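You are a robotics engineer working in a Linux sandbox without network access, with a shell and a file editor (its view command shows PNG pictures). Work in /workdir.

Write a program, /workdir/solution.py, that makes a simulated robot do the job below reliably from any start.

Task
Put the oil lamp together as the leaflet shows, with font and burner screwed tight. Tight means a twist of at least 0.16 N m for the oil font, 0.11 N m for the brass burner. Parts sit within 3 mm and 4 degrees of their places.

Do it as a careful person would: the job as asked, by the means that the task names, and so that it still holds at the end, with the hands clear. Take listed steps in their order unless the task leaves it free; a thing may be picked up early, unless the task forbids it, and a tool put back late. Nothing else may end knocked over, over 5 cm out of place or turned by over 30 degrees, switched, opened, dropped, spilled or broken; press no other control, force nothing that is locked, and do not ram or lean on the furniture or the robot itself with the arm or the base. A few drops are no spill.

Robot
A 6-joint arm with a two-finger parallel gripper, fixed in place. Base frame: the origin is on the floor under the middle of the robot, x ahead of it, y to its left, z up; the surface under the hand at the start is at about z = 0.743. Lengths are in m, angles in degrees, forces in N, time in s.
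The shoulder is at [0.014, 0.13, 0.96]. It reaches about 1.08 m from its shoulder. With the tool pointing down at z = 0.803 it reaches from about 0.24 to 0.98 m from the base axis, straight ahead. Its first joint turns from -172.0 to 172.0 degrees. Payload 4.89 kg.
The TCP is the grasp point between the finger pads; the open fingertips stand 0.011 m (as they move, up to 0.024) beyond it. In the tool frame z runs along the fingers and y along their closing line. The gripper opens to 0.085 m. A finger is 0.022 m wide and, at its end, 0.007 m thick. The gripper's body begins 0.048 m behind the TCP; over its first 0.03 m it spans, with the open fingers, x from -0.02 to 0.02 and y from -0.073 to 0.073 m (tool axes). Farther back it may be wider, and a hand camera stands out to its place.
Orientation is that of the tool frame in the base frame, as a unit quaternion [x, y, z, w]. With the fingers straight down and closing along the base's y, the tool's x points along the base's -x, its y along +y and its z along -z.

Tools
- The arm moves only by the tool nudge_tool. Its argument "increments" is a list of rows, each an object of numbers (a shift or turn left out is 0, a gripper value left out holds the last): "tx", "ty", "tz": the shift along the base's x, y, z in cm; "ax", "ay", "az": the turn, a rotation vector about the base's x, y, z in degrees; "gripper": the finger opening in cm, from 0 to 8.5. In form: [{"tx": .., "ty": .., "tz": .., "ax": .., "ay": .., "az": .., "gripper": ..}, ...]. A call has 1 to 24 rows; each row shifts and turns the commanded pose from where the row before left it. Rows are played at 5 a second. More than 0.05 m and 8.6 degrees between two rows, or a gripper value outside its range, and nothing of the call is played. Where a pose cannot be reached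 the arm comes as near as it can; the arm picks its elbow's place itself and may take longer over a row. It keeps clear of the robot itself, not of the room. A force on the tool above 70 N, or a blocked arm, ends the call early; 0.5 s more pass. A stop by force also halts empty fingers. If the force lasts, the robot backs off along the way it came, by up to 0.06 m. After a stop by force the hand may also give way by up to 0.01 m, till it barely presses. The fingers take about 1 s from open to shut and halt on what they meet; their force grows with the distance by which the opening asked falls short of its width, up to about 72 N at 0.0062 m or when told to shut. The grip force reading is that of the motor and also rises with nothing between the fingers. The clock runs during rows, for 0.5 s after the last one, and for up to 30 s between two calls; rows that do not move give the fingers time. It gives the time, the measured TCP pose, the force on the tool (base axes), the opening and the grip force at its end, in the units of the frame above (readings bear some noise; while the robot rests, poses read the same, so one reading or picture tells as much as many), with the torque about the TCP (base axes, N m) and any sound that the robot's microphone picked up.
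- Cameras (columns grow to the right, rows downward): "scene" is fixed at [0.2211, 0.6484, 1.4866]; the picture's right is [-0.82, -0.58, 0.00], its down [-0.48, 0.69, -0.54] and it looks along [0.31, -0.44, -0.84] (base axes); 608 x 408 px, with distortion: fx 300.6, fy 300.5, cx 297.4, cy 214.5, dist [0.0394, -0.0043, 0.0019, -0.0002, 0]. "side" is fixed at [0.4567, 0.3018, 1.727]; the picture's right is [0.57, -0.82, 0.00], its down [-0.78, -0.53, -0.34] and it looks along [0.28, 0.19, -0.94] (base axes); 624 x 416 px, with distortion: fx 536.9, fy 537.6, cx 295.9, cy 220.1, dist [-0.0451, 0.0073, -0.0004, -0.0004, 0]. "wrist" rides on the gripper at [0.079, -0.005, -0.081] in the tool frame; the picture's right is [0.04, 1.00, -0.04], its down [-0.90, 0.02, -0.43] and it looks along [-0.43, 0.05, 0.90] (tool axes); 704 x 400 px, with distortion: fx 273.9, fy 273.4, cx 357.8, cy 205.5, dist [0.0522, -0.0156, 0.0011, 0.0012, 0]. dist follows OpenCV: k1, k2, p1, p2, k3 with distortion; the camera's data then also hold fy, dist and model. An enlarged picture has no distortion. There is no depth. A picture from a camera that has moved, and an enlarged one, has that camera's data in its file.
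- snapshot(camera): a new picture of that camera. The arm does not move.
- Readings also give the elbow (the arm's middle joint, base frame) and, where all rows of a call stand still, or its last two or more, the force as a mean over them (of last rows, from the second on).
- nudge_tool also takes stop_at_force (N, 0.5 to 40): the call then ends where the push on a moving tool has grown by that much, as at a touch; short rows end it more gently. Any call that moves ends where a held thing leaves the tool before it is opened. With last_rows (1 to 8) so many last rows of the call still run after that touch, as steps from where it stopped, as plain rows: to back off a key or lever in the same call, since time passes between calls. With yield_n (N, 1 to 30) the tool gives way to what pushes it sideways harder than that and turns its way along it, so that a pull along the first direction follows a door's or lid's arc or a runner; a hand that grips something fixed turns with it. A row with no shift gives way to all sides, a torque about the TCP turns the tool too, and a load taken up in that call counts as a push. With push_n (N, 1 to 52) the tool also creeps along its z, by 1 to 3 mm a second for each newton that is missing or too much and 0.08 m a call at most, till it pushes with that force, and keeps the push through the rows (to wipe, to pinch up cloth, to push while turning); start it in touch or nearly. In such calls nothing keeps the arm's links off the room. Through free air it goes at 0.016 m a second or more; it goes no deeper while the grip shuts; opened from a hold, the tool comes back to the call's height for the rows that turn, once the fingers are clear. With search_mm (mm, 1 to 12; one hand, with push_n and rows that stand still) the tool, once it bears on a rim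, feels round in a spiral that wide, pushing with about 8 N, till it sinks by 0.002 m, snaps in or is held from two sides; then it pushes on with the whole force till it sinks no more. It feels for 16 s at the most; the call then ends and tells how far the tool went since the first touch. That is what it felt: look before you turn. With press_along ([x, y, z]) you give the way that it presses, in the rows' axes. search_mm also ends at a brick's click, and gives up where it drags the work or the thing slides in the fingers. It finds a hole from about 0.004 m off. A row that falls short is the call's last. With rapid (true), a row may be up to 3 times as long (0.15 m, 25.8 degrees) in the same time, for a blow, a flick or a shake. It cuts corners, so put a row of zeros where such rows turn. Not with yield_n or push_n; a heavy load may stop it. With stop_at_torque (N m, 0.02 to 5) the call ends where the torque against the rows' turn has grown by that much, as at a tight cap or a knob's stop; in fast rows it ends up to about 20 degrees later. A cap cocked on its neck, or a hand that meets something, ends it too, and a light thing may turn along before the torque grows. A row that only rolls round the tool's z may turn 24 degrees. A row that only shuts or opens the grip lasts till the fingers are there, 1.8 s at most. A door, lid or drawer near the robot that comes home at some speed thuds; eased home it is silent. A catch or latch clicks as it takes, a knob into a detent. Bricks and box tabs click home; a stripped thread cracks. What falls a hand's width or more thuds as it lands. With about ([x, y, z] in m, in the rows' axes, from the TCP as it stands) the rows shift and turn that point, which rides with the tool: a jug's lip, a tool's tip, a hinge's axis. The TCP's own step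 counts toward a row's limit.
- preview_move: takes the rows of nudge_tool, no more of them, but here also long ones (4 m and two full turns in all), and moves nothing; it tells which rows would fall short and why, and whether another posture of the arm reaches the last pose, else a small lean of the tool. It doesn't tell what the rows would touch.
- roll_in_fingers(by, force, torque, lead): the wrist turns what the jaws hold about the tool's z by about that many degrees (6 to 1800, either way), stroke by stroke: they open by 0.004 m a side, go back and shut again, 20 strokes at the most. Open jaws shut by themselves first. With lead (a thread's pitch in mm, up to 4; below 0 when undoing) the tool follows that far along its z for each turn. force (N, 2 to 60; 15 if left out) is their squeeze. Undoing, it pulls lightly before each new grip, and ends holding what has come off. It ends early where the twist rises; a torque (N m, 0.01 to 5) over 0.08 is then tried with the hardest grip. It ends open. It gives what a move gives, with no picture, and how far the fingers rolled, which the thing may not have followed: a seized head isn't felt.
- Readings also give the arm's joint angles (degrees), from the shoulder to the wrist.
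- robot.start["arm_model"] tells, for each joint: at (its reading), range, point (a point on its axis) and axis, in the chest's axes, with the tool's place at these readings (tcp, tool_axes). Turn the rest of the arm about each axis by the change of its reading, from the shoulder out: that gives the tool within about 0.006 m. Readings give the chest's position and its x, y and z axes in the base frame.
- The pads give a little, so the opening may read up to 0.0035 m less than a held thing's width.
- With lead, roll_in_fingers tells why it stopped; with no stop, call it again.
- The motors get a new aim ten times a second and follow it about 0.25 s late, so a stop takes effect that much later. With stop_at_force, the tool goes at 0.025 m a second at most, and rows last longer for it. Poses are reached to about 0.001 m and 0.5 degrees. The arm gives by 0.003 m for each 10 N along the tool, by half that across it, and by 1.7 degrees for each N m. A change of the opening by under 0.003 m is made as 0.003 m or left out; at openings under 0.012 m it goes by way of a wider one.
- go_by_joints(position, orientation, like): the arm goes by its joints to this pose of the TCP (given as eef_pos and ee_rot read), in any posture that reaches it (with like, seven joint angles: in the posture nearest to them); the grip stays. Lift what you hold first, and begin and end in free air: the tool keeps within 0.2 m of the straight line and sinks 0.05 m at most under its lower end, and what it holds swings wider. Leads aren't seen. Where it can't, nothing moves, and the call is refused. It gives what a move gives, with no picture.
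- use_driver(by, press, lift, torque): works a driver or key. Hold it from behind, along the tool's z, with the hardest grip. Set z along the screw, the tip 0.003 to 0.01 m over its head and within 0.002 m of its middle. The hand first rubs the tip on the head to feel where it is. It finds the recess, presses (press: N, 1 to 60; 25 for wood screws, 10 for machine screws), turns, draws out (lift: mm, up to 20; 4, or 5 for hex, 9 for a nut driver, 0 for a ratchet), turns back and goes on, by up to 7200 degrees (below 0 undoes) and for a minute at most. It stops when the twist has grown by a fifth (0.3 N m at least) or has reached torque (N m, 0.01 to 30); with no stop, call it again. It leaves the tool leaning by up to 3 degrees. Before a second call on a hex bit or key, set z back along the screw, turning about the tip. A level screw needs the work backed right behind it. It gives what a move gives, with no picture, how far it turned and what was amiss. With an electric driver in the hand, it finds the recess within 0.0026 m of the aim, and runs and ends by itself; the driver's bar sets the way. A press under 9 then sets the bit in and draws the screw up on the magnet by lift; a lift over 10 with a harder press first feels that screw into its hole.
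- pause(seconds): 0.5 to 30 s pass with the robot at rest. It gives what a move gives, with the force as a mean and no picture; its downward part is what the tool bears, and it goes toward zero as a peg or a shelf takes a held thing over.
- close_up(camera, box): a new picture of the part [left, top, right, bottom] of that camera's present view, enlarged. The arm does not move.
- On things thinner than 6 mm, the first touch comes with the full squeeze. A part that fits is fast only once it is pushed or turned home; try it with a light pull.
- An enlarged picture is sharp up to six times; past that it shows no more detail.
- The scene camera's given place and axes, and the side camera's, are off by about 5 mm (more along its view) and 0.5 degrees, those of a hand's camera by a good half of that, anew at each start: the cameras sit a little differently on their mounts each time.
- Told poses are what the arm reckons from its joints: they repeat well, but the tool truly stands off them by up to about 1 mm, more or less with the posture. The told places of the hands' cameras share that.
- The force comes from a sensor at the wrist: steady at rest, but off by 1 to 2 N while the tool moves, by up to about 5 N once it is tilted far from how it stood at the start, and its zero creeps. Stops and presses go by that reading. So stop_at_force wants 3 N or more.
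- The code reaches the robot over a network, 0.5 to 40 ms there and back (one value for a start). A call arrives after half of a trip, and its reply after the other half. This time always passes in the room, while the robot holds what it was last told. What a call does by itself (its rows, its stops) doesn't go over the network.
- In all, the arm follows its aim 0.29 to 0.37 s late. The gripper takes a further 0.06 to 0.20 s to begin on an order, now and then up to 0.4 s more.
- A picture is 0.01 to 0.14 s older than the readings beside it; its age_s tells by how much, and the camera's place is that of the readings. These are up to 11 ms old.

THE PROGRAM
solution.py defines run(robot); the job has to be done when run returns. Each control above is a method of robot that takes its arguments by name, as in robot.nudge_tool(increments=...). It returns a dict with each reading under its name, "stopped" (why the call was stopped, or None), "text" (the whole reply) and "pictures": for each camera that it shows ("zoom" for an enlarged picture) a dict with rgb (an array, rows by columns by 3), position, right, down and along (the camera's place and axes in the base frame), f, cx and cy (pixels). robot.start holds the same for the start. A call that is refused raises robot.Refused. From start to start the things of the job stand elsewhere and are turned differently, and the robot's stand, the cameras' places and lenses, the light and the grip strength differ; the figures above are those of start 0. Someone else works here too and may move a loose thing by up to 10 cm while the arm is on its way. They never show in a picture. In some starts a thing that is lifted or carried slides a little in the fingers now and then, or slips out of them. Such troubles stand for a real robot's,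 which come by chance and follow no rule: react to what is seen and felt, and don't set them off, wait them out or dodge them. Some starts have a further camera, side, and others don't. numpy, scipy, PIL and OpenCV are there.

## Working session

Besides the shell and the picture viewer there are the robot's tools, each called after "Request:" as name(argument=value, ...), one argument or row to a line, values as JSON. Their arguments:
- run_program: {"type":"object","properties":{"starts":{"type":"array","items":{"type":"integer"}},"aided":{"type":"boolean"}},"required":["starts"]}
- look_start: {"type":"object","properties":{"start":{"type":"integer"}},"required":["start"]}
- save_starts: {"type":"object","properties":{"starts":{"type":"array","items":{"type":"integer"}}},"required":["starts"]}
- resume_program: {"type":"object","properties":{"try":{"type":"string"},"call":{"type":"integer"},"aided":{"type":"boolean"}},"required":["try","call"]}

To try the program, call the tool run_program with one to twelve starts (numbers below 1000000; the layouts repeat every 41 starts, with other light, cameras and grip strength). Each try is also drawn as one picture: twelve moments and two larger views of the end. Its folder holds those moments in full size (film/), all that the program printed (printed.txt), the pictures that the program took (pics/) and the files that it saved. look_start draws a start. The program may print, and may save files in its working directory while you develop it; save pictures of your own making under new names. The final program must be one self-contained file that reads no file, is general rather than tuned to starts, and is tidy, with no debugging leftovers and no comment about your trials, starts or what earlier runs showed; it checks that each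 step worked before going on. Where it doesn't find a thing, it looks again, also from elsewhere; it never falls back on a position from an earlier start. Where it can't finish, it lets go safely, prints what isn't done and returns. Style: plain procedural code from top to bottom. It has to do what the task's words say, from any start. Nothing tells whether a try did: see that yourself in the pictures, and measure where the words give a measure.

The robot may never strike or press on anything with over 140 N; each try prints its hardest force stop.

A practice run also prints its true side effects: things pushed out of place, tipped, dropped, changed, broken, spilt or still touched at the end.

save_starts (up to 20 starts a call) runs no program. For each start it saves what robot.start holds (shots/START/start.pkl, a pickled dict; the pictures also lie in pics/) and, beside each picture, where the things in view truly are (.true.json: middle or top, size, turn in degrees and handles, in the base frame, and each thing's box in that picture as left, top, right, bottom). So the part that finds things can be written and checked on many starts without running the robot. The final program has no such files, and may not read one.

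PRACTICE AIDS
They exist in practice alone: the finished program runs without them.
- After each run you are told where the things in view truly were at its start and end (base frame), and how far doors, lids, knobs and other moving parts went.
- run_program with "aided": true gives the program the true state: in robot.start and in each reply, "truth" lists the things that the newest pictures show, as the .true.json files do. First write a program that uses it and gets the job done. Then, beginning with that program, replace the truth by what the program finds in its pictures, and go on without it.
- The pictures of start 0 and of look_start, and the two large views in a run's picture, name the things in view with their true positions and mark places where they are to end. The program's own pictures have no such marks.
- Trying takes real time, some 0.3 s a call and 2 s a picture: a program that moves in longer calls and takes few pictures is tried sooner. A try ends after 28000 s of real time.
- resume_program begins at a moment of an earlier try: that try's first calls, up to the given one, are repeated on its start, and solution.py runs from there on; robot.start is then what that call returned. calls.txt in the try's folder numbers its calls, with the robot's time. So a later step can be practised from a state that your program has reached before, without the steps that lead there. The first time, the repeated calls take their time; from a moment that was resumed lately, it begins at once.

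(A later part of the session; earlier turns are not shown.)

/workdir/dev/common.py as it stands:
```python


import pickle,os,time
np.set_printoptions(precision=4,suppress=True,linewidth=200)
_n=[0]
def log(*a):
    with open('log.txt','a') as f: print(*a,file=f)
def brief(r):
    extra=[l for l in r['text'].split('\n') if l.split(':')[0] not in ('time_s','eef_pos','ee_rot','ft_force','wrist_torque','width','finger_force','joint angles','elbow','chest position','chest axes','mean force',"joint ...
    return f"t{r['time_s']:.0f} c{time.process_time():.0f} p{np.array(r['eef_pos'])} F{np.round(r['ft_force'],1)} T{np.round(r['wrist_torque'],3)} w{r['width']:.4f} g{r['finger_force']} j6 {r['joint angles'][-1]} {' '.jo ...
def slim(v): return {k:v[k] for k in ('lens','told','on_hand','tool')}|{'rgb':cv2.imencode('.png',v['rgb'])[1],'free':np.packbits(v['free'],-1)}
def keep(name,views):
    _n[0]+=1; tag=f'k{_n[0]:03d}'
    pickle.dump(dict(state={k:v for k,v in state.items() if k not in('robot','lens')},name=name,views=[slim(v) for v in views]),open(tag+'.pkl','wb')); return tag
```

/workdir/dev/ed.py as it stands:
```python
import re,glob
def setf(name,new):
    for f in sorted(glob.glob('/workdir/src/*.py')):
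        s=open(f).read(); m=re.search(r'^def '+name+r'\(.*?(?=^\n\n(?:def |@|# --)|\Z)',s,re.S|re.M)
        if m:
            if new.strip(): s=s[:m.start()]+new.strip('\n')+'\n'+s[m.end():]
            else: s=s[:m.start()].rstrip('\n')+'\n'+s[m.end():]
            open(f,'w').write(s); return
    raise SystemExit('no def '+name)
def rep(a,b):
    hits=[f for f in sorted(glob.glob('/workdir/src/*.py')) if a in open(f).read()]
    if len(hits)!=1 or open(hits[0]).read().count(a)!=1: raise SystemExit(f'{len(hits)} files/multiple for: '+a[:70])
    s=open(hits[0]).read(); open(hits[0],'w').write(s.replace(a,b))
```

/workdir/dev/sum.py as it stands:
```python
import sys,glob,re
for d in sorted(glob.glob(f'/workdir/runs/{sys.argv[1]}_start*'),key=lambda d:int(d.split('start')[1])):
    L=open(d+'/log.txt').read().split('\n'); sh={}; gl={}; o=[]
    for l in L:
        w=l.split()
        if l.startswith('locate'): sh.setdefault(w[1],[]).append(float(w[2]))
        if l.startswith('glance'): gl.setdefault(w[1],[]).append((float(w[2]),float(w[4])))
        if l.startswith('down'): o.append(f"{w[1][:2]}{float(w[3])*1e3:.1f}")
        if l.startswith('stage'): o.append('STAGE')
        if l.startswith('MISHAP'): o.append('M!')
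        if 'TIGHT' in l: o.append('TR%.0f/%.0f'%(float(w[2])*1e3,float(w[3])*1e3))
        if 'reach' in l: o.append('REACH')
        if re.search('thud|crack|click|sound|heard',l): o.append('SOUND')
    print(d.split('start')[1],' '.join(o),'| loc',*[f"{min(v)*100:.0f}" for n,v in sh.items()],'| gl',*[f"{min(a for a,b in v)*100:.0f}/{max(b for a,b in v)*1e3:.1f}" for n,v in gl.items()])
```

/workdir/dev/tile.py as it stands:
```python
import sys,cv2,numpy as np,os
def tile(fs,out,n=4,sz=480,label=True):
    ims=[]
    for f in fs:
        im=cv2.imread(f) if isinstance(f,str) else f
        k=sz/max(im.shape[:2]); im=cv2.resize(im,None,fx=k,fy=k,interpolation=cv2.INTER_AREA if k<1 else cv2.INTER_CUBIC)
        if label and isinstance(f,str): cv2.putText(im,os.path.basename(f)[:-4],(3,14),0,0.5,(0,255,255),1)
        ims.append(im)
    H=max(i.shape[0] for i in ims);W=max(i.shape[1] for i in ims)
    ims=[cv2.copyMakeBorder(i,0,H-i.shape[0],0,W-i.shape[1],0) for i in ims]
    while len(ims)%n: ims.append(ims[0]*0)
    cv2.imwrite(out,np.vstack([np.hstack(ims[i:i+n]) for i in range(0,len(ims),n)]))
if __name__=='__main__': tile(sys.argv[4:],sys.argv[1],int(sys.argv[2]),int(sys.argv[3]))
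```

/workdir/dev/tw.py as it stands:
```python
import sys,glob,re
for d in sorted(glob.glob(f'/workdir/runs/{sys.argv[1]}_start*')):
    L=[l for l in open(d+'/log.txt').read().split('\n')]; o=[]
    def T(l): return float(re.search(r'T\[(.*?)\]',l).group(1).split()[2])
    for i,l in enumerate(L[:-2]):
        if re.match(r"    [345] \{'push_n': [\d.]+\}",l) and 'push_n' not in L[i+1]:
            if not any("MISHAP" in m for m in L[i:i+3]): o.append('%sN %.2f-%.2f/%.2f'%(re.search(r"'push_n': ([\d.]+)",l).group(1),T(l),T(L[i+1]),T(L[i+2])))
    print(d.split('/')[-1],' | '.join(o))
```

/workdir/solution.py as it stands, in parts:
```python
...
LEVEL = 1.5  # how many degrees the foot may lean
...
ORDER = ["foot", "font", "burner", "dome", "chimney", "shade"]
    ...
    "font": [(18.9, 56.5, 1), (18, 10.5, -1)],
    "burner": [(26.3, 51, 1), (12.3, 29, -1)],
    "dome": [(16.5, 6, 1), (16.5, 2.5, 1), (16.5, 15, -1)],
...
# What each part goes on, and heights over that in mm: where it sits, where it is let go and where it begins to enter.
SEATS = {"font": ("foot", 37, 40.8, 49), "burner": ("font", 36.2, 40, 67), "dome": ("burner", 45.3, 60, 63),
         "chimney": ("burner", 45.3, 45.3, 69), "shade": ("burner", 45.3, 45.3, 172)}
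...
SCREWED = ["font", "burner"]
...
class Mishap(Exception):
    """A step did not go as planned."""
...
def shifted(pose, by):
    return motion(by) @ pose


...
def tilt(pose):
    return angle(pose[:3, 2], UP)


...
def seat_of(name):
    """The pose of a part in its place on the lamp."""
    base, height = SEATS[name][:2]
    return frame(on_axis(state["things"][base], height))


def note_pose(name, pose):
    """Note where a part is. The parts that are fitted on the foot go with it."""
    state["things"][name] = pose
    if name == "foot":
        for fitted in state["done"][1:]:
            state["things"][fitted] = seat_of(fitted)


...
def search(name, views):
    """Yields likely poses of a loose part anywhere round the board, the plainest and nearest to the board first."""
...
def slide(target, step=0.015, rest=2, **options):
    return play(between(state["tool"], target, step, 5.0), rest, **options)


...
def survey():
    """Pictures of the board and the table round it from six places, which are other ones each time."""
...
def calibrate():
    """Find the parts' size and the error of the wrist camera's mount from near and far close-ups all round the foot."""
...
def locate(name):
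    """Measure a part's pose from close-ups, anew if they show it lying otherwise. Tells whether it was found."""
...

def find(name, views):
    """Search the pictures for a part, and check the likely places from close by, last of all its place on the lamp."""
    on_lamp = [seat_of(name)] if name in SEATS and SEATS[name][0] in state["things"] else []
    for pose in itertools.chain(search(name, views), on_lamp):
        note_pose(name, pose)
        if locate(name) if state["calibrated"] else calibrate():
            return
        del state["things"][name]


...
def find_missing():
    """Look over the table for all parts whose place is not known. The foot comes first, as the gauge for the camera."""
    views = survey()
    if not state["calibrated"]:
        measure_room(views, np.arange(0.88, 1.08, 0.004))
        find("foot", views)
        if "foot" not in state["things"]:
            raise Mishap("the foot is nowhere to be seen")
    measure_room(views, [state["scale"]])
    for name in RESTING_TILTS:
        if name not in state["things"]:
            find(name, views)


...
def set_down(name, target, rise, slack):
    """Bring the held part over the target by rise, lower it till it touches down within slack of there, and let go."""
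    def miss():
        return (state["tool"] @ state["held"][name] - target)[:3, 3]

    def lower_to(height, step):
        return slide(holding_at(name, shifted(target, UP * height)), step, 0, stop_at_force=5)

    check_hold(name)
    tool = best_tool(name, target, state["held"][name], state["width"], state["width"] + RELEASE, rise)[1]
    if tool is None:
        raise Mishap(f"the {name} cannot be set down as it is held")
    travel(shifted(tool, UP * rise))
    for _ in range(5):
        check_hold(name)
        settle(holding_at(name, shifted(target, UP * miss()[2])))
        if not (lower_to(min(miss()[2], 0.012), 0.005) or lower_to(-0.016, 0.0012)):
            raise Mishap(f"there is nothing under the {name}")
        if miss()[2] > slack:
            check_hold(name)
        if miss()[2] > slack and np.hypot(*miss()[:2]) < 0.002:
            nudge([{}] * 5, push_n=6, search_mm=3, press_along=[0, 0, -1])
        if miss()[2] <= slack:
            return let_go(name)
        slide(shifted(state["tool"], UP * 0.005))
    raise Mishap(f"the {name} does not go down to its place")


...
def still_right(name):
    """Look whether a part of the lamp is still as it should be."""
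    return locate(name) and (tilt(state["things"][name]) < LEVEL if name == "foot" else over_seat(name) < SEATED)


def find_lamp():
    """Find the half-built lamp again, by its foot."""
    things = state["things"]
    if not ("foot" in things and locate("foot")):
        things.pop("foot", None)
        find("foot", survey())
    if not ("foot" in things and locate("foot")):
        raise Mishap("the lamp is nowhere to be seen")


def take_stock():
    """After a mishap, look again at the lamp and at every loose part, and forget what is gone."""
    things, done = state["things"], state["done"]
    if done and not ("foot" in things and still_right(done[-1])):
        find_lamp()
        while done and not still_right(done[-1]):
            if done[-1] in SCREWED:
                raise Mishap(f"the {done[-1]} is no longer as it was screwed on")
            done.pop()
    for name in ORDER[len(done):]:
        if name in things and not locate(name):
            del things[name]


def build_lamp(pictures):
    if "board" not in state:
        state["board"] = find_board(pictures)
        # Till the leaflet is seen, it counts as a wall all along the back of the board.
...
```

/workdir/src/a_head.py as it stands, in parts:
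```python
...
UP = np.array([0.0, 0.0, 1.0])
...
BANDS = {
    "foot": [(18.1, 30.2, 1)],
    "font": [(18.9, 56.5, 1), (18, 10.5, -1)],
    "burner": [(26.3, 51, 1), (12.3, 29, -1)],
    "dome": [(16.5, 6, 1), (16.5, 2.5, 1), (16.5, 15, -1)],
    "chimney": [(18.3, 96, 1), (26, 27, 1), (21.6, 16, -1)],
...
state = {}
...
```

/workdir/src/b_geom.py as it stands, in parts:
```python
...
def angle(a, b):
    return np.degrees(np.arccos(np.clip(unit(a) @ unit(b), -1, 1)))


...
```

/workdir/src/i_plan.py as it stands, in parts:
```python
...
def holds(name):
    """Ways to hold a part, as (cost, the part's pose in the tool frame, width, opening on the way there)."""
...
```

```bash
cd /workdir && cat src/b_geom* src/c_arm* src/g_move*; cat dev/tl.py
```

```text
# ---------------------------------------------------------------- geometry

def unit(v):
    v = np.asarray(v, float)
    return v / (np.linalg.norm(v, axis=-1, keepdims=True) + 1e-12)


def heading(degrees):
    return np.array([np.cos(np.radians(degrees)), np.sin(np.radians(degrees)), 0.0])


def bearing(v):
    return np.degrees(np.arctan2(v[1], v[0]))


def angle(a, b):
    return np.degrees(np.arccos(np.clip(unit(a) @ unit(b), -1, 1)))


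def frame(origin, z=UP, x=(0.8, 0.6, 0.01)):
    """The pose at origin with this z axis, and its x axis as near to x as can be."""
    z = unit(z)
    x = unit(np.asarray(x) - z * (z @ np.asarray(x)))
    pose = np.eye(4)
    pose[:3] = np.column_stack([x, np.cross(z, x), z, origin])
    return pose


def motion(shift=(0, 0, 0), turn=(0, 0, 0)):
    pose = np.eye(4)
    pose[:3, :3] = cv2.Rodrigues(np.radians(np.asarray(turn, float)))[0]
    pose[:3, 3] = shift
    return pose


def shifted(pose, by):
    return motion(by) @ pose


def inverse(pose):
    return np.linalg.inv(pose)


def apply(pose, points):
    return np.asarray(points, float) @ pose[:3, :3].T + pose[:3, 3]


def on_axis(pose, height_mm):
    return pose[:3, 3] + pose[:3, 2] * height_mm * MM * state["scale"]


def tilt(pose):
    return angle(pose[:3, 2], UP)


# ---------------------------------------------------------------- shapes of the parts and of the hand

def revolve(radius, height, azimuth):
    return np.stack(np.broadcast_arrays(radius * np.cos(azimuth), radius * np.sin(azimuth), height), -1)


@lru_cache
def extent(name):
    """Height of a part's middle, and the radius of the ball round it that holds the part, in mm."""
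    section = np.array(SECTIONS[name], float)
    centre = (section[:, 1].min() + section[:, 1].max()) / 2
    return centre, np.hypot(section[:, 0], section[:, 1] - centre).max()


def middle(name, pose):
    return on_axis(pose, extent(name)[0])


def seat_of(name):
    """The pose of a part in its place on the lamp."""
    base, height = SEATS[name][:2]
    return frame(on_axis(state["things"][base], height))


def note_pose(name, pose):
    """Note where a part is. The parts that are fitted on the foot go with it."""
    state["things"][name] = pose
    if name == "foot":
        for fitted in state["done"][1:]:
            state["things"][fitted] = seat_of(fitted)


def apart(name, pose, other):
    return np.linalg.norm(middle(name, pose) - middle(name, other))


def moved(name, pose, other):
    """How far the ends of a part's axis lie apart in the two poses, at the most."""
    return max(np.linalg.norm(on_axis(pose, height) - on_axis(other, height)) for height in (0, 2 * extent(name)[0]))


@lru_cache
def distance_table(name):
    """Signed distance from the section in mm, on a grid of 0.2 mm that starts 40 mm under the part."""
    solid = np.zeros((1050, 500), np.uint8)
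    cv2.fillPoly(solid, [np.round((np.array(SECTIONS[name]) + [0, 40]) * 5).astype(np.int32)], 1)
    return (cv2.distanceTransform(1 - solid, cv2.DIST_L2, 5) - cv2.distanceTransform(solid, cv2.DIST_L2, 5)) / 5


def section_distance(name, points_mm):
    table = distance_table(name)
    row, column = (points_mm[..., 2] + 40) * 5, np.hypot(points_mm[..., 0], points_mm[..., 1]) * 5
    i, j = np.clip(row, 0, table.shape[0] - 1), np.minimum(column, table.shape[1] - 1)
    return table[np.rint(i).astype(int), np.rint(j).astype(int)] + np.hypot(row - i, column - j) / 5


def to_part(pose, points):
    return (points - pose[:3, 3]) @ pose[:3, :3] / (MM * state["scale"])


def from_part(pose, points_mm):
    return apply(pose, points_mm * MM * state["scale"])


@lru_cache
def skin(name, spacing):
    """Samples of the circles at the section's corners, and of the section's sides."""
    section = np.array(SECTIONS[name], float)
    along = unit(np.roll(section, -1, 0) - section)
    circles, sides = [], []
    for i, (radius, height) in enumerate(section):
        before, after, following = along[i - 1], along[i], section[(i + 1) % len(section)]
        if radius > 0:
            azimuth = np.linspace(0, 2 * np.pi, int(2 * np.pi * radius / spacing) + 2, endpoint=False) + i
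            bend = np.degrees(np.arctan2(before[0] * after[1] - before[1] * after[0], before @ after))
            circles.append(np.column_stack([revolve(radius, height, azimuth), revolve(1, 0, azimuth + np.pi / 2),
                                            revolve(before[1], -before[0], azimuth),
                                            revolve(after[1], -after[0], azimuth), np.full(len(azimuth), bend)]))
        count = int(np.linalg.norm(following - section[i]) / spacing + 0.5)
        if abs(after[1]) > 0.05 and radius + following[0] > 0:
            sides += [[*(section[i] + (following - section[i]) * (k + 0.5) / count), *after] for k in range(count)]
    return np.vstack(circles), np.array(sides)


def part_points(name, pose):
    return from_part(pose, skin(name, 6.0)[0][:, :3])


def hidden_by(name, points_mm, eye_mm):
    """Which of the points the part hides from the eye, all in the part's frame."""
    centre, radius = extent(name)
    rays = unit(eye_mm - points_mm)
    nearest = np.sum(([0, 0, centre] - points_mm) * rays, 1)
    near = np.linalg.norm(points_mm + rays * np.maximum(nearest, 0)[:, None] - [0, 0, centre], axis=1) < radius
    steps = np.maximum(nearest[near, None] + np.arange(-radius, radius, 1.0), 1.0)
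    depth = section_distance(name, points_mm[near, None] + rays[near, None] * steps[..., None])
    near[near] = (depth < -0.45).any(1)
    return near


def outline(name, pose, eye, spacing):
    """Points (mm) and tangents, in the part's frame, of the creases and contours that show from the eye."""
    circles, sides = skin(name, spacing)
    eye = to_part(pose, eye)
    sight = eye - circles[:, :3]
    first, second = np.sum(circles[:, 6:9] * sight, 1) > 0, np.sum(circles[:, 9:12] * sight, 1) > 0
    glass = name == "chimney"
    contour = (first != second) & ((circles[:, 12] > 0) | glass)
    crease = (abs(circles[:, 12]) > 42) & (first | second | glass)
    shown = contour | crease
    points, tangents = [circles[shown, :3]], [circles[shown, 3:6]]
    cosine = (sides[:, 0] - sides[:, 2] / sides[:, 3] * (sides[:, 1] - eye[2])) / (np.hypot(*eye[:2]) + 1e-9)
    grazed = sides[abs(cosine) < 1]
    for sign in (-1, 1):
        azimuth = np.arctan2(eye[1], eye[0]) + sign * np.arccos(cosine[abs(cosine) < 1])
        points.append(revolve(grazed[:, 0], grazed[:, 1], azimuth))
        tangents.append(revolve(grazed[:, 2], grazed[:, 3], azimuth))
    points, tangents = np.vstack(points), np.vstack(tangents)
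    seen = np.full(len(points), True) if glass else ~hidden_by(name, points, eye)
    return points[seen], tangents[seen]


def fingertip(width):
    """How far the fingertips stand beyond the TCP at this opening."""
    return np.sqrt(0.0572 ** 2 - (width / 2 - 0.0055) ** 2) - 0.0326


def hand_blocks(width):
    """The hand as blocks of 2 x 2 x 2 corners in the tool frame. The first six are pads, finger backs and knuckles."""
    y, tip = width / 2 / MM, fingertip(width) / MM
    fingers = [(11, (y, y + 7, tip), (y, y + 7, tip - 38)),
               (8, (y + 7, y + 13, tip - 7), (y + 7, y + 14, tip - 38)),
               (18, (y + 3, y + 16, tip - 39), (y + 1, y + 34, tip - 47)),
               (19, (y + 1, y + 34, tip - 47), (8, 73, -78))]
    body = [((-20, 20), (-25, 25, -48), (-42, 42, -78)),
            ((-58, 40), (-42, 42, -83), (-42, 42, -140)),
            ((62, 108), (-24, 20, -76), (-24, 20, -115))]
    blocks = [((-x, x), *[(side * a, side * b, z) for a, b, z in ends]) for x, *ends in fingers for side in (-1, 1)]
    return np.array([[[[(x, y, z) for x in xs] for y in ys] for *ys, z in ends] for xs, *ends in blocks + body]) * MM


@lru_cache
def hand_points(width_mm):
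    """Points over the hand's surface, closest together on the fingers."""
    points = []
    for index, block in enumerate(hand_blocks(width_mm * MM)):
        counts = [int(np.linalg.norm(np.diff(block, axis=k), axis=-1).max() / (0.006 if index < 4 else 0.014)) + 2
                  for k in range(3)]
        grid = np.array(list(itertools.product(*[np.linspace(0, 1, n) for n in counts])))
        grid = grid[((grid == 0) | (grid == 1)).any(1)]
        weights = np.stack([1 - grid, grid], -1)
        points.append(np.einsum("ni,nj,nk,ijkc->nc", weights[:, 0], weights[:, 1], weights[:, 2], block))
    return np.vstack(points)


# ---------------------------------------------------------------- the arm

def read_arm(start):
    """Link lengths from the arm model, and the wrist camera's told place on the hand."""
    model = start["arm_model"]
    point, axis = np.array(model["point"]), np.array(model["axis"])
    state["shoulder"] = point[0] + start["chest position"]
    state["upper"] = np.linalg.norm(np.cross(point[3] - point[1], axis[1]))
    state["fore"] = np.linalg.norm(np.cross(point[4] - point[3], axis[1]))
    state["aside"] = (point[5] - point[0]) @ axis[1]
    state["link"] = abs((point[6] - point[5]) @ axis[5])
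    state["hand"] = (np.array(model["tcp"]) - point[5]) @ axis[6]
    note(start)
    state["lens"] = start["pictures"]["wrist"]
    state["mount"] = inverse(state["tool"]) @ camera_pose(state["lens"])


def wrist_axes(position, z):
    """The wrist's centre, the normal of the arm's plane and the direction of the wrist link."""
    wrist = position - z * state["hand"]
    out = wrist - state["shoulder"]
    normal = heading(bearing(out) - np.degrees(np.arcsin(min(1, state["aside"] / np.hypot(*out[:2])))) + 90)
    return wrist, normal, unit(np.cross(z, normal))


def how_far_out(points):
    return np.linalg.norm((points - state["shoulder"])[..., :2], axis=-1)


def roll_of(tool):
    """The angle of the last joint at this tool pose."""
    link = wrist_axes(tool[:3, 3], tool[:3, 2])[2]
    return np.degrees(np.arctan2(tool[:3, 1] @ link, -tool[:3, 0] @ link))


def tool_pose(position, z, roll):
    z = unit(z)
    return frame(position, z, -wrist_axes(position, z)[2]) @ motion(turn=(0, 0, roll))


def arm_points(tool, spare):
    """Points along the forearm and the wrist with its housings, or None where the pose is out of easy reach."""
    wrist, normal, link = wrist_axes(tool[:3, 3], tool[:3, 2])
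    knuckle = wrist - link * state["link"]
    end = knuckle - normal * state["aside"]
    out = end - state["shoulder"]
    span, upper, fore = np.linalg.norm(out), state["upper"], state["fore"]
    if span > upper + fore - spare or out @ np.cross(normal, UP) < 0.2 or abs(tool[:3, 2] @ normal) > 0.94 - 5 * spare:
        return None
    along = (span ** 2 + upper ** 2 - fore ** 2) / (2 * span)
    elbow = state["shoulder"] + unit(out) * along + np.cross(unit(out), normal) * np.sqrt(upper ** 2 - along ** 2)
    forearm = np.linspace(end, elbow, 8)
    hand = apply(tool, [(0.09, 0, -0.1), (0, 0, -0.1), (0, 0, 0)])
    gap = np.linalg.norm(hand[:, None] - forearm, axis=-1).min()
    bend = np.degrees(np.arctan2(np.cross(link, end - elbow) @ normal, link @ (end - elbow)))
    if gap < 0.11 + min(2.5 * spare, 0.02) or not -150 < bend < 179 - 500 * spare:
        return None
    housings = [wrist + tool[:3, 2] * 0.06, wrist - tool[:3, 2] * 0.06, knuckle - link * 0.04, knuckle - link * 0.08,
                (knuckle + end) / 2, end + unit(end - elbow) * 0.05]
    return np.vstack([housings, np.linspace(wrist, knuckle, 3), forearm])


def note(reply):
    state["tool"] = np.eye(4)
    state["tool"][:3] = np.column_stack([Rotation.from_quat(reply["ee_rot"]).as_matrix(), reply["eef_pos"]])
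    state["width"] = reply["width"]
    return reply


def row(start, end):
    shift = (end[:3, 3] - start[:3, 3]) * 100
    turn = Rotation.from_matrix(end[:3, :3] @ start[:3, :3].T).as_rotvec(degrees=True)
    return dict(zip(("tx", "ty", "tz", "ax", "ay", "az"), map(float, [*shift, *turn])))


def between(start, end, step=0.04, turn=7.5):
    """Tool poses from start to end on a straight line, with the last joint kept inside its range."""
    rolls = roll_of(start), roll_of(end)
    count = 1
    while True:
        poses = [tool_pose(start[:3, 3] * (1 - t) + end[:3, 3] * t, start[:3, 2] * (1 - t) + end[:3, 2] * t,
                           rolls[0] * (1 - t) + rolls[1] * t) for t in np.linspace(0, 1, count + 1)]
        rows = np.array([list(row(a, b).values()) for a, b in zip(poses, poses[1:])])
        excess = np.max(np.linalg.norm(rows.reshape(-1, 2, 3), axis=2) / [100 * step, turn])
        if excess <= 1:
            return poses[1:]
        count = max(count + 1, int(count * excess))


# ---------------------------------------------------------------- moving

def off_board(points):
    local = abs(apply(inverse(state["board"]), points)[..., 1::-1])
    return np.max(local - (FELT_SIZE / 2 + BOARD_RIM) * state["scale"], -1)


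def part_distance(name, pose, points):
    local, shapes = to_part(pose, points), [name, "knob"] if name == "burner" else [name]
    return np.min([section_distance(shape, local) for shape in shapes], 0) * MM * state["scale"]


def free_space(points, skip=None):
    """How far each point is from the table, the board, the leaflet and all things but the one to skip."""
    edge, half_width = state["leaflet"]
    behind, sideways, height = apply(inverse(edge), points).T
    leaflet = np.max([height * 0.5 - behind * 0.87, abs(sideways) - half_width, height - LEAFLET_HEIGHT], 0)
    return np.min([height, np.maximum(height - BOARD_THICKNESS, off_board(points)), leaflet - 0.01]
                  + [part_distance(*thing, points) for thing in other_things(skip)], 0)


def clearance(tool, width, skip=None, spare=0.008):
    """How far hand and arm stay from everything at this pose; below zero also where it is out of reach."""
    arm = arm_points(tool, spare)
    if arm is None or abs(roll_of(tool)) > ROLL_LIMIT:
        return -1.0
    room = free_space(np.vstack([arm, apply(tool, hand_points(round(width / MM)))]), skip)
    return min(room[:len(arm)].min() - ARM_RADIUS, room[len(arm):].min())


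def within_reach(tool):
    """The nearest pose, toward the robot or away from it, that the arm reaches with ease."""
    out = heading(bearing(tool[:3, 3] - state["shoulder"]))
    nearby = (shifted(tool, out * step) for step in sorted(np.arange(-40, 40) * 0.01, key=abs))
    return next((pose for pose in nearby if arm_points(pose, 0.012) is not None), tool)


def nudge(rows, **options):
    """Play rows. Any stop but a touch that was being felt for is a mishap."""
    reply = note(state["robot"].nudge_tool(increments=rows, **options))
    log("   ", len(rows), options, brief(reply))
    if reply["stopped"] and "asked" not in reply["stopped"] and "search_mm" not in options:
        raise Mishap(f"the move was {reply['stopped'].split(';')[0]}")
    return reply


def play(poses, rest=0, **options):
    """Go through the tool poses, then stand still for so many rows. Tells whether a touch stopped it."""
    chain = [state["tool"], *poses] + poses[-1:] * rest
    rows = [row(a, b) for a, b in zip(chain, chain[1:])]
    return any(nudge(rows[first:first + 24], **options)["stopped"] for first in range(0, len(rows), 24))


def slide(target, step=0.015, rest=2, **options):
    return play(between(state["tool"], target, step, 5.0), rest, **options)


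def settle(target):
    """Go to a near pose as exactly as the arm can."""
    for _ in range(3):
        tool = state["tool"]
        if np.linalg.norm(tool[:3, 3] - target[:3, 3]) > 0.0006 or angle(tool[:3, 2], target[:3, 2]) > 0.3:
            slide(target)


def grip(width):
    return nudge([{"gripper": float(np.clip(width * 100, 0, 8.5))}, {}])


def route(target):
    """Tool poses to the target over the lowest clear arch, if need be with the hand upright on the way; or None."""
    def room(tool):
        held = [free_space(part_points(name, tool @ pose)).min() for name, pose in state["held"].items()]
        return min([clearance(tool, state["width"], spare=0), *held])

    start, routes = state["tool"], []
    wanted = max(0.002, min(0.03, 0.8 * room(start), 0.8 * room(target)))
    for upright, height in itertools.product((False, True), max(start[2, 3], target[2, 3]) + np.arange(0, 0.3, 0.03)):
        tops = [within_reach(shifted(end, UP * (height - end[2, 3]))) if end[2, 3] < height else end
                for end in (start, target)]
        if upright:
            tops[1:1] = [within_reach(tool_pose(top[:3, 3], -UP, roll_of(top))) for top in tops]
        legs = [(a, b) for a, b in zip([start, *tops], [*tops, target]) if a is not b]
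        routes.append((min(room(tool) for leg in legs for tool in between(*leg, 0.02, 10.0)), legs))
        if routes[-1][0] >= wanted:
            break
    least, legs = max(routes, key=lambda entry: entry[0])
    if least < wanted:
        log("  TIGHT ROUTE", least, wanted)
    if least < min(0, room(start)) - 0.002:
        return None
    return [tool for leg in legs for tool in between(*leg, 0.025 if state["held"] else 0.04)]


def travel(target):
    poses = route(target)
    if poses is None:
        raise Mishap("there is no clear way for the arm")
    play(poses, 2)
import glob,pickle,sys,time,os
sys.path.insert(0,'/workdir/dev')
exec(''.join(open(f).read() for f in sorted(glob.glob('/workdir/src/[a-z]_*.py'))))
from tile import tile
np.set_printoptions(precision=4,suppress=True,linewidth=200)
def draw(view,items,spacing=1.5):
    im=view['rgb'][:,:,::-1].copy(); im[~view['free']]=im[~view['free']]//2+np.array([60,0,0],'u1')
    for n,p in items:
        for u in seen_outline(n,p,view,spacing,[o for o in items if o[0]!=n])[1]: cv2.circle(im,(int(u[0]*16),int(u[1]*16)),14,(255,0,255),-1,cv2.LINE_AA,4)
    return im
def load(d):
    D=pickle.load(open(d+'/data.pkl','rb')); state.update(D['state']); return D
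def log(*a): print(*a)
def keep(*a): return ''
def kload(run,tag):
    D=pickle.load(open(glob.glob(f'/workdir/runs/{run}')[0]+f'/k{int(tag):03d}.pkl','rb')); state.update(D['state'])
    for v in D['views']:
        v['rgb']=cv2.imdecode(v['rgb'],1); v['free']=np.unpackbits(v['free'],-1)[:,:v['rgb'].shape[1]]>0
    return D['name'],D['views']
def surveys(pat='01[56]_start*'):
    """(run, views, state after the search) for each survey"""
    for d in sorted(glob.glob('/workdir/runs/'+pat)):
        L=open(d+'/log.txt').read().split('\n'); r=os.path.basename(d); n=0
        for i,l in enumerate(L):
            if l.startswith('survey') and n<3:
                n+=1
                nxt=[m for m in L[i:] if m.startswith(('plan','MISHAP'))]
                if not nxt: continue
                views=kload(r,l.split()[-1][1:])[1]; kload(r,nxt[0].split()[-1][1:])
                yield r+':'+l.split()[-1],views
import json
def pview(run,n):
    f=glob.glob(f'/workdir/runs/{run}/pics/{n:03d}_*.png')[0]; J=json.load(open(f[:-3]+'json')); J['rgb']=cv2.imread(f)[:,:,::-1]
    state['tool']=camera_pose(J)@inverse(state['mount']); return make_view(J)
def restate(run):
    """state after the first search, rebuilt from the pictures of a run"""
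    f=f'/tmp/state_{run}.pkl'
    if os.path.exists(f): state.update(pickle.load(open(f,'rb'))); return
    state.update(scale=1.0, mount_error=np.zeros(6), calibrated=False, things={}, held={}, done=[], surveys=0)
    read_arm(pickle.load(open(f'/workdir/shots/{run.split("start")[1]}/start.pkl','rb')))
    P=sorted((int(os.path.basename(p).split('_')[0]),p.split('_')[-1][:-4]) for p in glob.glob(f'/workdir/runs/{run}/pics/*.png')); P=[p for p in P if p[0]]
    k=[p[1] for p in P].index('zoom'); N=[p[0] for p in P]
    state['board']=felt_patch(pview(run,N[k-7]))[1]; state["leaflet"] = state["board"] @ motion((0.17, 0, -BOARD_THICKNESS)), 0.6
    V=[pview(run,n) for n in N[k-6:k]]; measure_room(V,np.arange(0.88, 1.08, 0.004))
    C=[pview(run,n) for n in N[k:k+6]]; foot,s=fit('foot',next(search('foot',V)),C,(8,6,*FINE_REACHES),calibrate=True); state['calibrated']=True; state['width']=.05
    C+=[pview(run,n) for n in N[k+6:k+9]]; state['things']['foot'],s=fit('foot',foot,C,FINE_REACHES[2:],calibrate=True); print('foot',s,state['scale'])
    measure_room(V,[state['scale']]); k+=9
    for name in list(RESTING_TILTS)[1:]:
        for g in search(name,V):
            p,s=best_fit(name,g,[pview(run,n) for n in N[k:k+3]]); k+=3; print(name,s,middle(name,p))
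            if s>LEAST_SHARE[name]: state['things'][name]=p; break
    pickle.dump(dict(state),open(f,'wb'))
state['failed_grasps']=[]
```

```bash
cd /workdir && cp -r src src_bak038 && cat > /tmp/t1.py <<'EOF'
exec(open('/workdir/dev/tl.py').read())
for sc in (0.92,0.96,1.0):
    state['scale']=sc
    for rad,edge in [(26.3,51),(26.3,50),(26.3,49),(26.5,49),(26.3,48.5)]:
        BANDS['burner']=[(rad,edge,1)]
        H=holds('burner')
        print(sc,rad,edge,[int(round(angle(h[1][:3,2],-UP))) for h in H[::2]])
EOF
python3 /tmp/t1.py; cat src/e_fit.py | sed -n 1,114p
```

```text
0.92 26.3 51 [100, 90, 80, 70, 60, 50, 40, 30, 20, 10, 0, 10, 20, 30, 40, 50, 60, 70, 80, 90, 100]
0.92 26.3 50 [100, 90, 80, 70, 60, 50, 40, 30, 20, 10, 0, 10, 20, 30, 40, 50, 60, 70, 80, 90, 100]
0.92 26.3 49 [100, 90, 80, 70, 60, 50, 40, 30, 20, 10, 0, 10, 20, 30, 40, 50, 60, 70, 80, 90, 100]
0.92 26.5 49 [100, 90, 80, 70, 60, 50, 40, 30, 20, 10, 0, 10, 20, 30, 40, 50, 60, 70, 80, 90, 100]
0.92 26.3 48.5 [100, 90, 80, 70, 60, 50, 40, 30, 20, 10, 0, 10, 20, 30, 40, 50, 60, 70, 80, 90, 100]
0.96 26.3 51 [100, 90, 80, 70, 60, 50, 40, 30, 20, 10, 0, 10, 20, 30, 40, 50, 60, 70, 80, 90, 100]
0.96 26.3 50 [100, 90, 80, 70, 60, 50, 40, 30, 20, 10, 0, 10, 20, 30, 40, 50, 60, 70, 80, 90, 100]
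0.96 26.3 49 [100, 90, 80, 70, 60, 50, 40, 30, 20, 10, 0, 10, 20, 30, 40, 50, 60, 70, 80, 90, 100]
0.96 26.5 49 [100, 90, 80, 70, 60, 50, 40, 30, 20, 10, 0, 10, 20, 30, 40, 50, 60, 70, 80, 90, 100]
0.96 26.3 48.5 [100, 90, 80, 70, 60, 50, 40, 30, 20, 10, 0, 10, 20, 30, 40, 50, 60, 70, 80, 90, 100]
1.0 26.3 51 [100, 90, 80, 70, 60, 50, 40, 30, 20, 10, 0, 10, 20, 30, 40, 50, 60, 70, 80, 90, 100]
1.0 26.3 50 [100, 90, 80, 70, 60, 50, 40, 30, 20, 10, 0, 10, 20, 30, 40, 50, 60, 70, 80, 90, 100]
1.0 26.3 49 [100, 90, 80, 70, 60, 50, 40, 30, 20, 10, 0, 10, 20, 30, 40, 50, 60, 70, 80, 90, 100]
1.0 26.5 49 [100, 90, 80, 70, 60, 50, 40, 30, 20, 10, 0, 10, 20, 30, 40, 50, 60, 70, 80, 90, 100]
1.0 26.3 48.5 [100, 90, 80, 70, 60, 50, 40, 30, 20, 10, 0, 10, 20, 30, 40, 50, 60, 70, 80, 90, 100]


# ---------------------------------------------------------------- laying outlines over edges

def tones(view):
    """The picture as lightness and two weighted colour differences, whatever its exposure."""
    if "tones" not in view:
        rgb = view["rgb"].astype(np.float32)
        level = np.log(rgb + 0.35 * rgb.mean())
        view["tones"] = level @ np.array([[0.3, 1.2, 0.5], [0.5, -1.2, 0.5], [0.2, 0, -1.0]], np.float32)
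    return view["tones"]


def seen_outline(name, pose, view, spacing, others=()):
    """Outline points that neither the hand nor other parts hide, with their pixels and normals in the view.

    The glass chimney hides nothing, and its faint edges are lost in front of the burner."""
    eye = camera_of(view)[:3, 3]
    points, tangents = outline(name, pose, eye, spacing)
    world = from_part(pose, points)
    pixels = project(view, world)
    normals = unit(project(view, from_part(pose, points + tangents * 0.1)) - pixels)[:, ::-1] * [1, -1]
    seen = in_sight(view, pixels)
    for other, place in others:
        if other != "chimney":
            seen &= ~hidden_by(other, to_part(place, world), to_part(place, eye))
        if (name, other) == ("chimney", "burner"):
            past_gallery = np.linalg.norm(np.cross(unit(world - eye), on_axis(place, 49) - eye), axis=1)
            seen &= past_gallery > 0.033 * state["scale"]
    return points[seen], pixels[seen], normals[seen]


def nearest_edges(view, pixels, normals, reach):
    """For each pixel, the offset along its normal to the likeliest edge within reach, and that edge's weight."""
    blur = max(1, int(reach / 5))
    if ("blurred", blur) not in view:
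        view["blurred", blur] = cv2.GaussianBlur(tones(view), (0, 0), 0.8 * blur)
    offsets = np.arange(-int(reach / blur * 2) - 2, int(reach / blur * 2) + 3) * blur / 2
    line = pixels[:, None] + normals[:, None] * offsets[:, None]
    tangents = normals[:, None, ::-1] * [1, -1] * blur
    profiles = np.array([sample(view["blurred", blur], line + tangents * k) for k in (-2, -1, 0, 1, 2)])
    across = np.linalg.norm(np.gradient(profiles.mean(0), axis=1), axis=-1) * 2
    lengthwise = np.linalg.norm(profiles[3] - profiles[1], axis=-1) / 2
    strength = np.maximum(across - 1.5 * lengthwise, 0)[:, 1:-1]
    before, here, after = across[:, :-2], across[:, 1:-1], across[:, 2:]
    weight = strength ** 2 / (strength ** 2 + 0.012 ** 2) * (here >= before) * (here > after)
    best = np.arange(len(pixels)), (weight * strength ** 0.3 * np.exp(-(offsets[1:-1] / reach) ** 2 * 1.5)).argmax(1)
    peak = (before - after)[best] / (2 * (before - 2 * here + after)[best] - 1e-9)
    return offsets[1:-1][best[1]] + np.clip(peak, -0.5, 0.5) * blur / 2, weight[best]


def fit(name, pose, views, reaches, others=(), calibrate=False, stiffness=0.01):
    """Move the part till its outline lies on edges, searching each of the reaches (mm) in turn.

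    With calibrate, the size of the parts and the error of the camera's mount are found as well.
    Gives the pose and the share of the outline that found an edge."""
    centre = motion(UP * extent(name)[0] * MM)
    steps = np.array([MM, MM, MM, 1, 1] + ([0.01, MM, MM, MM, 0.1, 0.1, 0.1] if calibrate else []))
    prior = np.array([stiffness] * 5 + [0.1] * 7)[:len(steps)]
    scale, mount_error, change = state["scale"], state["mount_error"], np.zeros(len(steps))

    def changed(by):
        by = by * steps
        if calibrate:
            state["scale"], state["mount_error"] = scale + by[5], mount_error + by[6:]
        return pose @ centre @ motion(by[:3], (*by[3:5], 0)) @ inverse(centre)

    share = 0.0
    for reach in reaches:
        found, now = [], changed(change)
        for view in views:
            size = pixel_size(view, middle(name, now)) / MM
            points, pixels, normals = seen_outline(name, now, view, 1.5 if size < 0.6 else 3.0, others)
            if len(points) > 8 and size > 0:
                offsets, weights = nearest_edges(view, pixels, normals, max(reach / size, 1.5))
                found.append((view, points, pixels + normals * offsets[:, None], normals * size, weights,
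                              np.full(len(points), max(reach / 3, 0.6 * size))))
        if not found:
            return now, 0.0

        def misses(by):
            at = changed(by)
            return np.concatenate([np.sum((project(view, from_part(at, points)) - edges) * normals, 1)
                                   for view, points, edges, normals, _, _ in found])

        weights, tolerance = (np.concatenate([entry[k] for entry in found]) for k in (4, 5))
        miss = misses(change)
        slope = np.column_stack([(misses(change + step) - miss) / 0.01 for step in np.eye(len(steps)) * 0.01])
        step = np.zeros(len(steps))
        for _ in range(4):
            trust = weights / (1 + ((miss + slope @ step) / tolerance) ** 2)
            step = -np.linalg.solve(slope.T * trust @ slope + np.diag(prior), slope.T * trust @ miss + prior * change)
        change = change + step
        share = np.mean(weights * np.exp(-((miss + slope @ step) / tolerance / 1.5) ** 2))
    return changed(change), share


def best_fit(name, guess, views, stiffness=0.01, margin=0.03):
    """The fit close to the guess, unless a shifted, leaning or sunken guess leads to one better by the margin."""
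    def fit_from(pose, reaches):
        return fit(name, pose, views, reaches, other_things(name), stiffness=stiffness)

    def fits_round(pose, shift, lean, reaches):
        centre = motion(UP * extent(name)[0] * MM)
        changes = [motion(way * shift) for way in np.vstack([np.zeros(3), np.eye(3), -np.eye(3)])]
        changes += [motion(turn=heading(azimuth) * lean) for azimuth in range(0, 360, 90)]
        return [fit_from(pose @ centre @ change @ inverse(centre), reaches) for change in changes]

    fits = fits_round(guess, 0.003, 3, FINE_REACHES[3:]) + fits_round(guess, 0.008, 18, FINE_REACHES)
    fits += [fit_from(shifted(guess, -UP * drop), FINE_REACHES[3:]) for drop in np.arange(0.005, 0.018, 0.002)]
    for shift, lean in (0.005, 4), (0.0025, 2):
        fits += fits_round(max(fits, key=lambda entry: entry[1])[0], shift, lean, FINE_REACHES[3:])
    best = max(fits, key=lambda entry: entry[1])
    return best if best[1] > fits[0][1] + margin else fits[0]
```

```bash
cd /workdir && cat > /tmp/e1.py <<'EOF'
exec(open('/workdir/dev/ed.py').read())
rep('"burner": [(26.3, 51, 1), (12.3, 29, -1)]','"burner": [(26.3, 49, 1), (12.3, 29, -1)]')
rep('"font": ("foot", 37, 40.8, 49), "burner": ("font", 36.2, 40, 67)','"font": ("foot", 37, 41.8, 49), "burner": ("font", 36.2, 41, 67)')
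rep('''        slide(shifted(state["tool"], UP * 0.005))
    raise Mishap(f"the {name} does not go down to its place")''','''        slide(shifted(state["tool"], UP * 0.005))
        slack += 0.0004
    raise Mishap(f"the {name} does not go down to its place")''')
setf('find','''
def find(name, guesses):
    """Check from close by whether a part is at one of the guessed poses, or else in its place on the lamp."""
    on_lamp = [seat_of(name)] if name in SEATS and SEATS[name][0] in state["things"] else []
    for pose in itertools.chain(guesses, on_lamp):
        note_pose(name, pose)
        if locate(name) if state["calibrated"] else calibrate():
            return
        del state["things"][name]
''')
rep('find("foot", views)','find("foot", search("foot", views))')
rep('            find(name, views)','            find(name, search(name, views))')
rep('find("foot", survey())','find("foot", search("foot", survey()))')
setf('take_stock','''
def take_stock():
    """After a mishap, look again at the lamp and at every loose part, and forget what is gone."""
    things, done = state["things"], state["done"]
    if done and not ("foot" in things and still_right(done[-1])):
        find_lamp()
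        if len(done) > 1 and tilt(things["foot"]) > 2 * LEVEL:
            raise Mishap("the lamp no longer stands upright")
        # A part that has dropped into its place hides the ones under it, so it is sought there first.
        if ORDER[len(done)] not in things:
            find(ORDER[len(done)], [])
        while done and done[-1] not in SCREWED and not still_right(done[-1]):
            done.pop()
    for name in ORDER[len(done):]:
        if name in things and not locate(name):
            del things[name]
''')
EOF
python3 /tmp/e1.py && grep -n "find(" src/*.py && cat dev/mk.sh && sh dev/mk.sh && wc -l solution.py
```

```text
src/h_look.py:97:def find(name, guesses):
src/h_look.py:120:        find("foot", search("foot", views))
src/h_look.py:126:            find(name, search(name, views))
src/j_work.py:207:        find("foot", search("foot", survey()))
src/j_work.py:221:            find(ORDER[len(done)], [])
cd /workdir && cat src/[a-z]_*.py dev/common.py > solution.py && python3 -c "import solution"
1463 solution.py
```

Request:
run_program(
  starts=[975975,786817,551292,974336,287427,384430],
)

```text
start 975975: the program ran to its end; ended at 797 s after 304 calls; force stops 0; side effects: none; picture: runs/043_start975975/film.png
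truly, at the start (base frame, m): lamp foot middle [0.431, 0.437, 0.763], turned -117.0 degrees; copper flame dome middle [0.641, 0.346, 0.752], turned 179.0 degrees; glass chimney middle [0.719, 0.581, 0.793], turned -156.0 degrees; tulip shade middle [0.367, 0.689, 0.777], turned -71.0 degrees; oil font middle [0.278, 0.564, 0.773], turned 117.0 degrees; brass burner middle [0.578, 0.367, 0.771], turned -76.0 degrees
truly, at the end (base frame, m): lamp foot middle [0.472, 0.498, 0.764], turned -129.0 degrees; copper flame dome middle [0.472, 0.498, 0.863], turned -161.0 degrees; glass chimney middle [0.472, 0.498, 0.91], turned -157.0 degrees; tulip shade middle [0.472, 0.497, 0.887], turned -89.0 degrees; oil font middle [0.472, 0.498, 0.807], turned -70.0 degrees; brass burner middle [0.474, 0.5, 0.839], turned 129.0 degrees; lamp parts board middle [0.513, 0.541, 0.753], turned -34.0 degrees
The lamp is put together.

start 786817: the program ran to its end; ended at 930 s after 360 calls; force stops 0; side effects: none; picture: runs/043_start786817/film.png
truly, at the start (base frame, m): lamp foot middle [0.611, 0.54, 0.775], turned 82.0 degrees; copper flame dome middle [0.791, 0.531, 0.764], turned 111.0 degrees; glass chimney middle [0.659, 0.626, 0.813], turned 132.0 degrees; tulip shade middle [0.619, 0.806, 0.789], turned 75.0 degrees; oil font middle [0.441, 0.606, 0.778], turned -50.0 degrees; brass burner middle [0.715, 0.47, 0.783], turned -13.0 degrees
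truly, at the end (base frame, m): lamp foot middle [0.573, 0.649, 0.775], turned 83.0 degrees; copper flame dome middle [0.573, 0.65, 0.878], turned 118.0 degrees; glass chimney middle [0.574, 0.65, 0.928], turned 148.0 degrees; tulip shade middle [0.572, 0.649, 0.904], turned -73.0 degrees; oil font middle [0.573, 0.649, 0.82], turned -16.0 degrees; brass burner middle [0.575, 0.648, 0.853], turned 63.0 degrees; lamp parts board middle [0.661, 0.652, 0.765], turned -40.0 degrees
Stopped, since the move was stopped in row 6: the held thing left the tool
The lamp is put together.

start 551292: the program ran to its end; ended at 1110 s after 447 calls; force stops 0; side effects: none; picture: runs/043_start551292/film.png
truly, at the start (base frame, m): lamp foot middle [0.617, 0.418, 0.76], turned 124.0 degrees; copper flame dome middle [0.719, 0.233, 0.746], turned -150.0 degrees; glass chimney middle [0.792, 0.394, 0.797], turned -119.0 degrees; tulip shade middle [0.576, 0.672, 0.774], turned -144.0 degrees; oil font middle [0.405, 0.56, 0.769], turned 103.0 degrees; brass burner middle [0.653, 0.288, 0.767], turned 166.0 degrees
truly, at the end (base frame, m): lamp foot middle [0.618, 0.419, 0.76], turned 123.0 degrees; copper flame dome middle [0.618, 0.418, 0.86], turned -85.0 degrees; glass chimney middle [0.618, 0.419, 0.908], turned -109.0 degrees; tulip shade middle [0.618, 0.419, 0.885], turned -177.0 degrees; oil font middle [0.618, 0.419, 0.803], turned -3.0 degrees; brass burner middle [0.619, 0.416, 0.836], turned 26.0 degrees; lamp parts board middle [0.624, 0.482, 0.75], turned -47.0 degrees
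Stopped, since the move was stopped in row 6: the held thing left the tool
Stopped, since the move was stopped in row 7: the held thing left the tool
Stopped, since the move was stopped in row 6: the held thing left the tool
The lamp is put together.

start 974336: the program ran to its end; ended at 847 s after 336 calls; force stops 0; side effects: none; picture: runs/043_start974336/film.png
truly, at the start (base frame, m): lamp foot middle [0.669, 0.411, 0.764], turned -69.0 degrees; copper flame dome middle [0.753, 0.18, 0.749], turned -37.0 degrees; glass chimney middle [0.855, 0.368, 0.802], turned -97.0 degrees; tulip shade middle [0.606, 0.621, 0.778], turned -59.0 degrees; oil font middle [0.529, 0.468, 0.773], turned -131.0 degrees; brass burner middle [0.754, 0.275, 0.771], turned -19.0 degrees; lamp parts board middle [0.683, 0.438, 0.754], turned -57.0 degrees
truly, at the end (base frame, m): lamp foot middle [0.67, 0.411, 0.764], turned -70.0 degrees; copper flame dome middle [0.669, 0.411, 0.866], turned -1.0 degrees; glass chimney middle [0.67, 0.411, 0.915], turned -87.0 degrees; tulip shade middle [0.67, 0.41, 0.891], turned -86.0 degrees; oil font middle [0.67, 0.411, 0.808], turned 123.0 degrees; brass burner middle [0.668, 0.413, 0.841], turned -134.0 degrees; lamp parts board middle [0.684, 0.439, 0.754], turned -57.0 degrees
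Stopped, since the move was stopped in row 7: the held thing left the tool
The lamp is put together.

start 287427: the program ran to its end; ended at 675 s after 263 calls; force stops 0; side effects: none; picture: runs/043_start287427/film.png
truly, at the start (base frame, m): lamp foot middle [0.477, 0.454, 0.77], turned -80.0 degrees; copper flame dome middle [0.646, 0.307, 0.758], turned 152.0 degrees; glass chimney middle [0.699, 0.435, 0.809], turned 78.0 degrees; tulip shade middle [0.459, 0.713, 0.784], turned -107.0 degrees; oil font middle [0.322, 0.516, 0.779], turned 3.0 degrees; brass burner middle [0.583, 0.301, 0.777], turned -70.0 degrees
truly, at the end (base frame, m): lamp foot middle [0.475, 0.454, 0.77], turned -84.0 degrees; copper flame dome middle [0.475, 0.455, 0.875], turned 169.0 degrees; glass chimney middle [0.475, 0.454, 0.925], turned 88.0 degrees; tulip shade middle [0.475, 0.454, 0.901], turned -126.0 degrees; oil font middle [0.475, 0.454, 0.815], turned 147.0 degrees; brass burner middle [0.478, 0.455, 0.849], turned 108.0 degrees; lamp parts board middle [0.506, 0.52, 0.759], turned -41.0 degrees
The lamp is put together.

start 384430: the program ran to its end; ended at 658 s after 267 calls; force stops 0; side effects: none; picture: runs/043_start384430/film.png
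truly, at the start (base frame, m): lamp foot middle [0.597, 0.603, 0.767], turned -27.0 degrees; copper flame dome middle [0.741, 0.399, 0.756], turned -48.0 degrees; glass chimney middle [0.619, 0.445, 0.805], turned -9.0 degrees; tulip shade middle [0.491, 0.782, 0.781], turned 161.0 degrees; oil font middle [0.382, 0.59, 0.769], turned 25.0 degrees; brass burner middle [0.508, 0.534, 0.775], turned -111.0 degrees
truly, at the end (base frame, m): lamp foot middle [0.598, 0.604, 0.767], turned -32.0 degrees; copper flame dome middle [0.598, 0.604, 0.87], turned -31.0 degrees; glass chimney middle [0.598, 0.604, 0.92], turned 0.0 degrees; tulip shade middle [0.598, 0.604, 0.896], turned 151.0 degrees; oil font middle [0.598, 0.604, 0.812], turned 110.0 degrees; brass burner middle [0.597, 0.601, 0.845], turned -14.0 degrees; lamp parts board middle [0.604, 0.593, 0.757], turned -43.0 degrees; oil lamp leaflet middle [0.635, 0.93, 0.869], turned -38.0 degrees
The lamp is put together.
```

```bash
cd /workdir && python3 dev/sum.py 043; python3 dev/tw.py 043; grep -h "^down \(font\|burner\)" runs/043_*/log.txt; grep -h "rise burner" runs/043_*/log.txt
```

```text
287427 fo-1.4 bu-1.0 do-4.8 ch-0.4 sh-0.5 | loc 47 63 63 31 32 | gl 72/1.0 60/1.3 90/0.9 44/0.4 65/1.1
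384430 fo-1.1 bu-0.5 do-5.8 ch0.3 sh-0.3 | loc 59 64 55 67 42 | gl 68/0.4 57/0.7 92/0.6 62/1.0 70/2.4
551292 M! M! fo0.4 M! bu0.4 do-5.1 ch0.5 sh0.0 | loc 62 70 58 70 41 57 | gl 73/1.3 48/2.4 91/0.9 59/3.3 70/2.8
786817 fo1.1 SOUND M! fo5.6 bu-1.3 do-6.7 ch-0.5 TR6/8 TR3/8 sh4.1 | loc 47 56 52 70 36 47 | gl 57/0.8 64/0.8 55/2.0 85/1.2 51/0.9 67/2.3
974336 M! fo-0.4 bu0.3 do-5.4 ch0.1 sh-0.2 | loc 60 63 62 75 44 56 | gl 71/0.9 57/0.9 91/0.9 53/6.3 64/1.4
975975 fo-0.3 fo-0.2 bu-0.1 do-5.7 ch4.6 sh4.6 | loc 50 61 54 34 48 54 | gl 62/1.0 72/0.7 54/1.0 92/1.0 52/0.6 66/1.7
043_start287427 5.8N 0.31--0.02/-0.03 | 6.1N 0.34--0.02/-0.03
043_start384430 6.1N 0.42-0.00/-0.01 | 7.3N 0.41--0.02/-0.01
043_start551292 6.4N 0.32--0.02/-0.02 | 8.8N 0.40-0.00/-0.02
043_start786817 6.1N 0.43--0.01/-0.01 | 5.5N 0.60-0.00/-0.04
043_start974336 6.1N 0.27-0.01/-0.01 | 5.8N 0.27-0.01/-0.01
043_start975975 6.1N 0.40-0.01/0.03 | 6.1N 0.40-0.01/0.00
down font 0 -0.0014 [0.     0.0004]
down burner 0 -0.0010 [-0.0002  0.0003]
down font 0 -0.0011 [0.0002 0.0003]
down burner 0 -0.0005 [-0.0001  0.0003]
down font 0 0.0004 [ 0.0001 -0.0001]
down burner 0 0.0004 [ 0.0001 -0.    ]
down font 0 0.0056 [ 0.0014 -0.0006]
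down burner 0 -0.0013 [-0.0004  0.    ]
down font 0 -0.0004 [ 0.0003 -0.0008]
down burner 0 0.0003 [-0.0001  0.    ]
down font 0 -0.0002 [0.0002 0.0002]
down burner 0 -0.0001 [-0.0001  0.0005]
  rise burner 0.0 0.0244
  rise burner 0.0 0.0236
  rise burner 0.0 0.0257
  rise burner 0.0 0.0248
  rise burner 0.0 0.0248
  rise burner 0.0 0.0236
```

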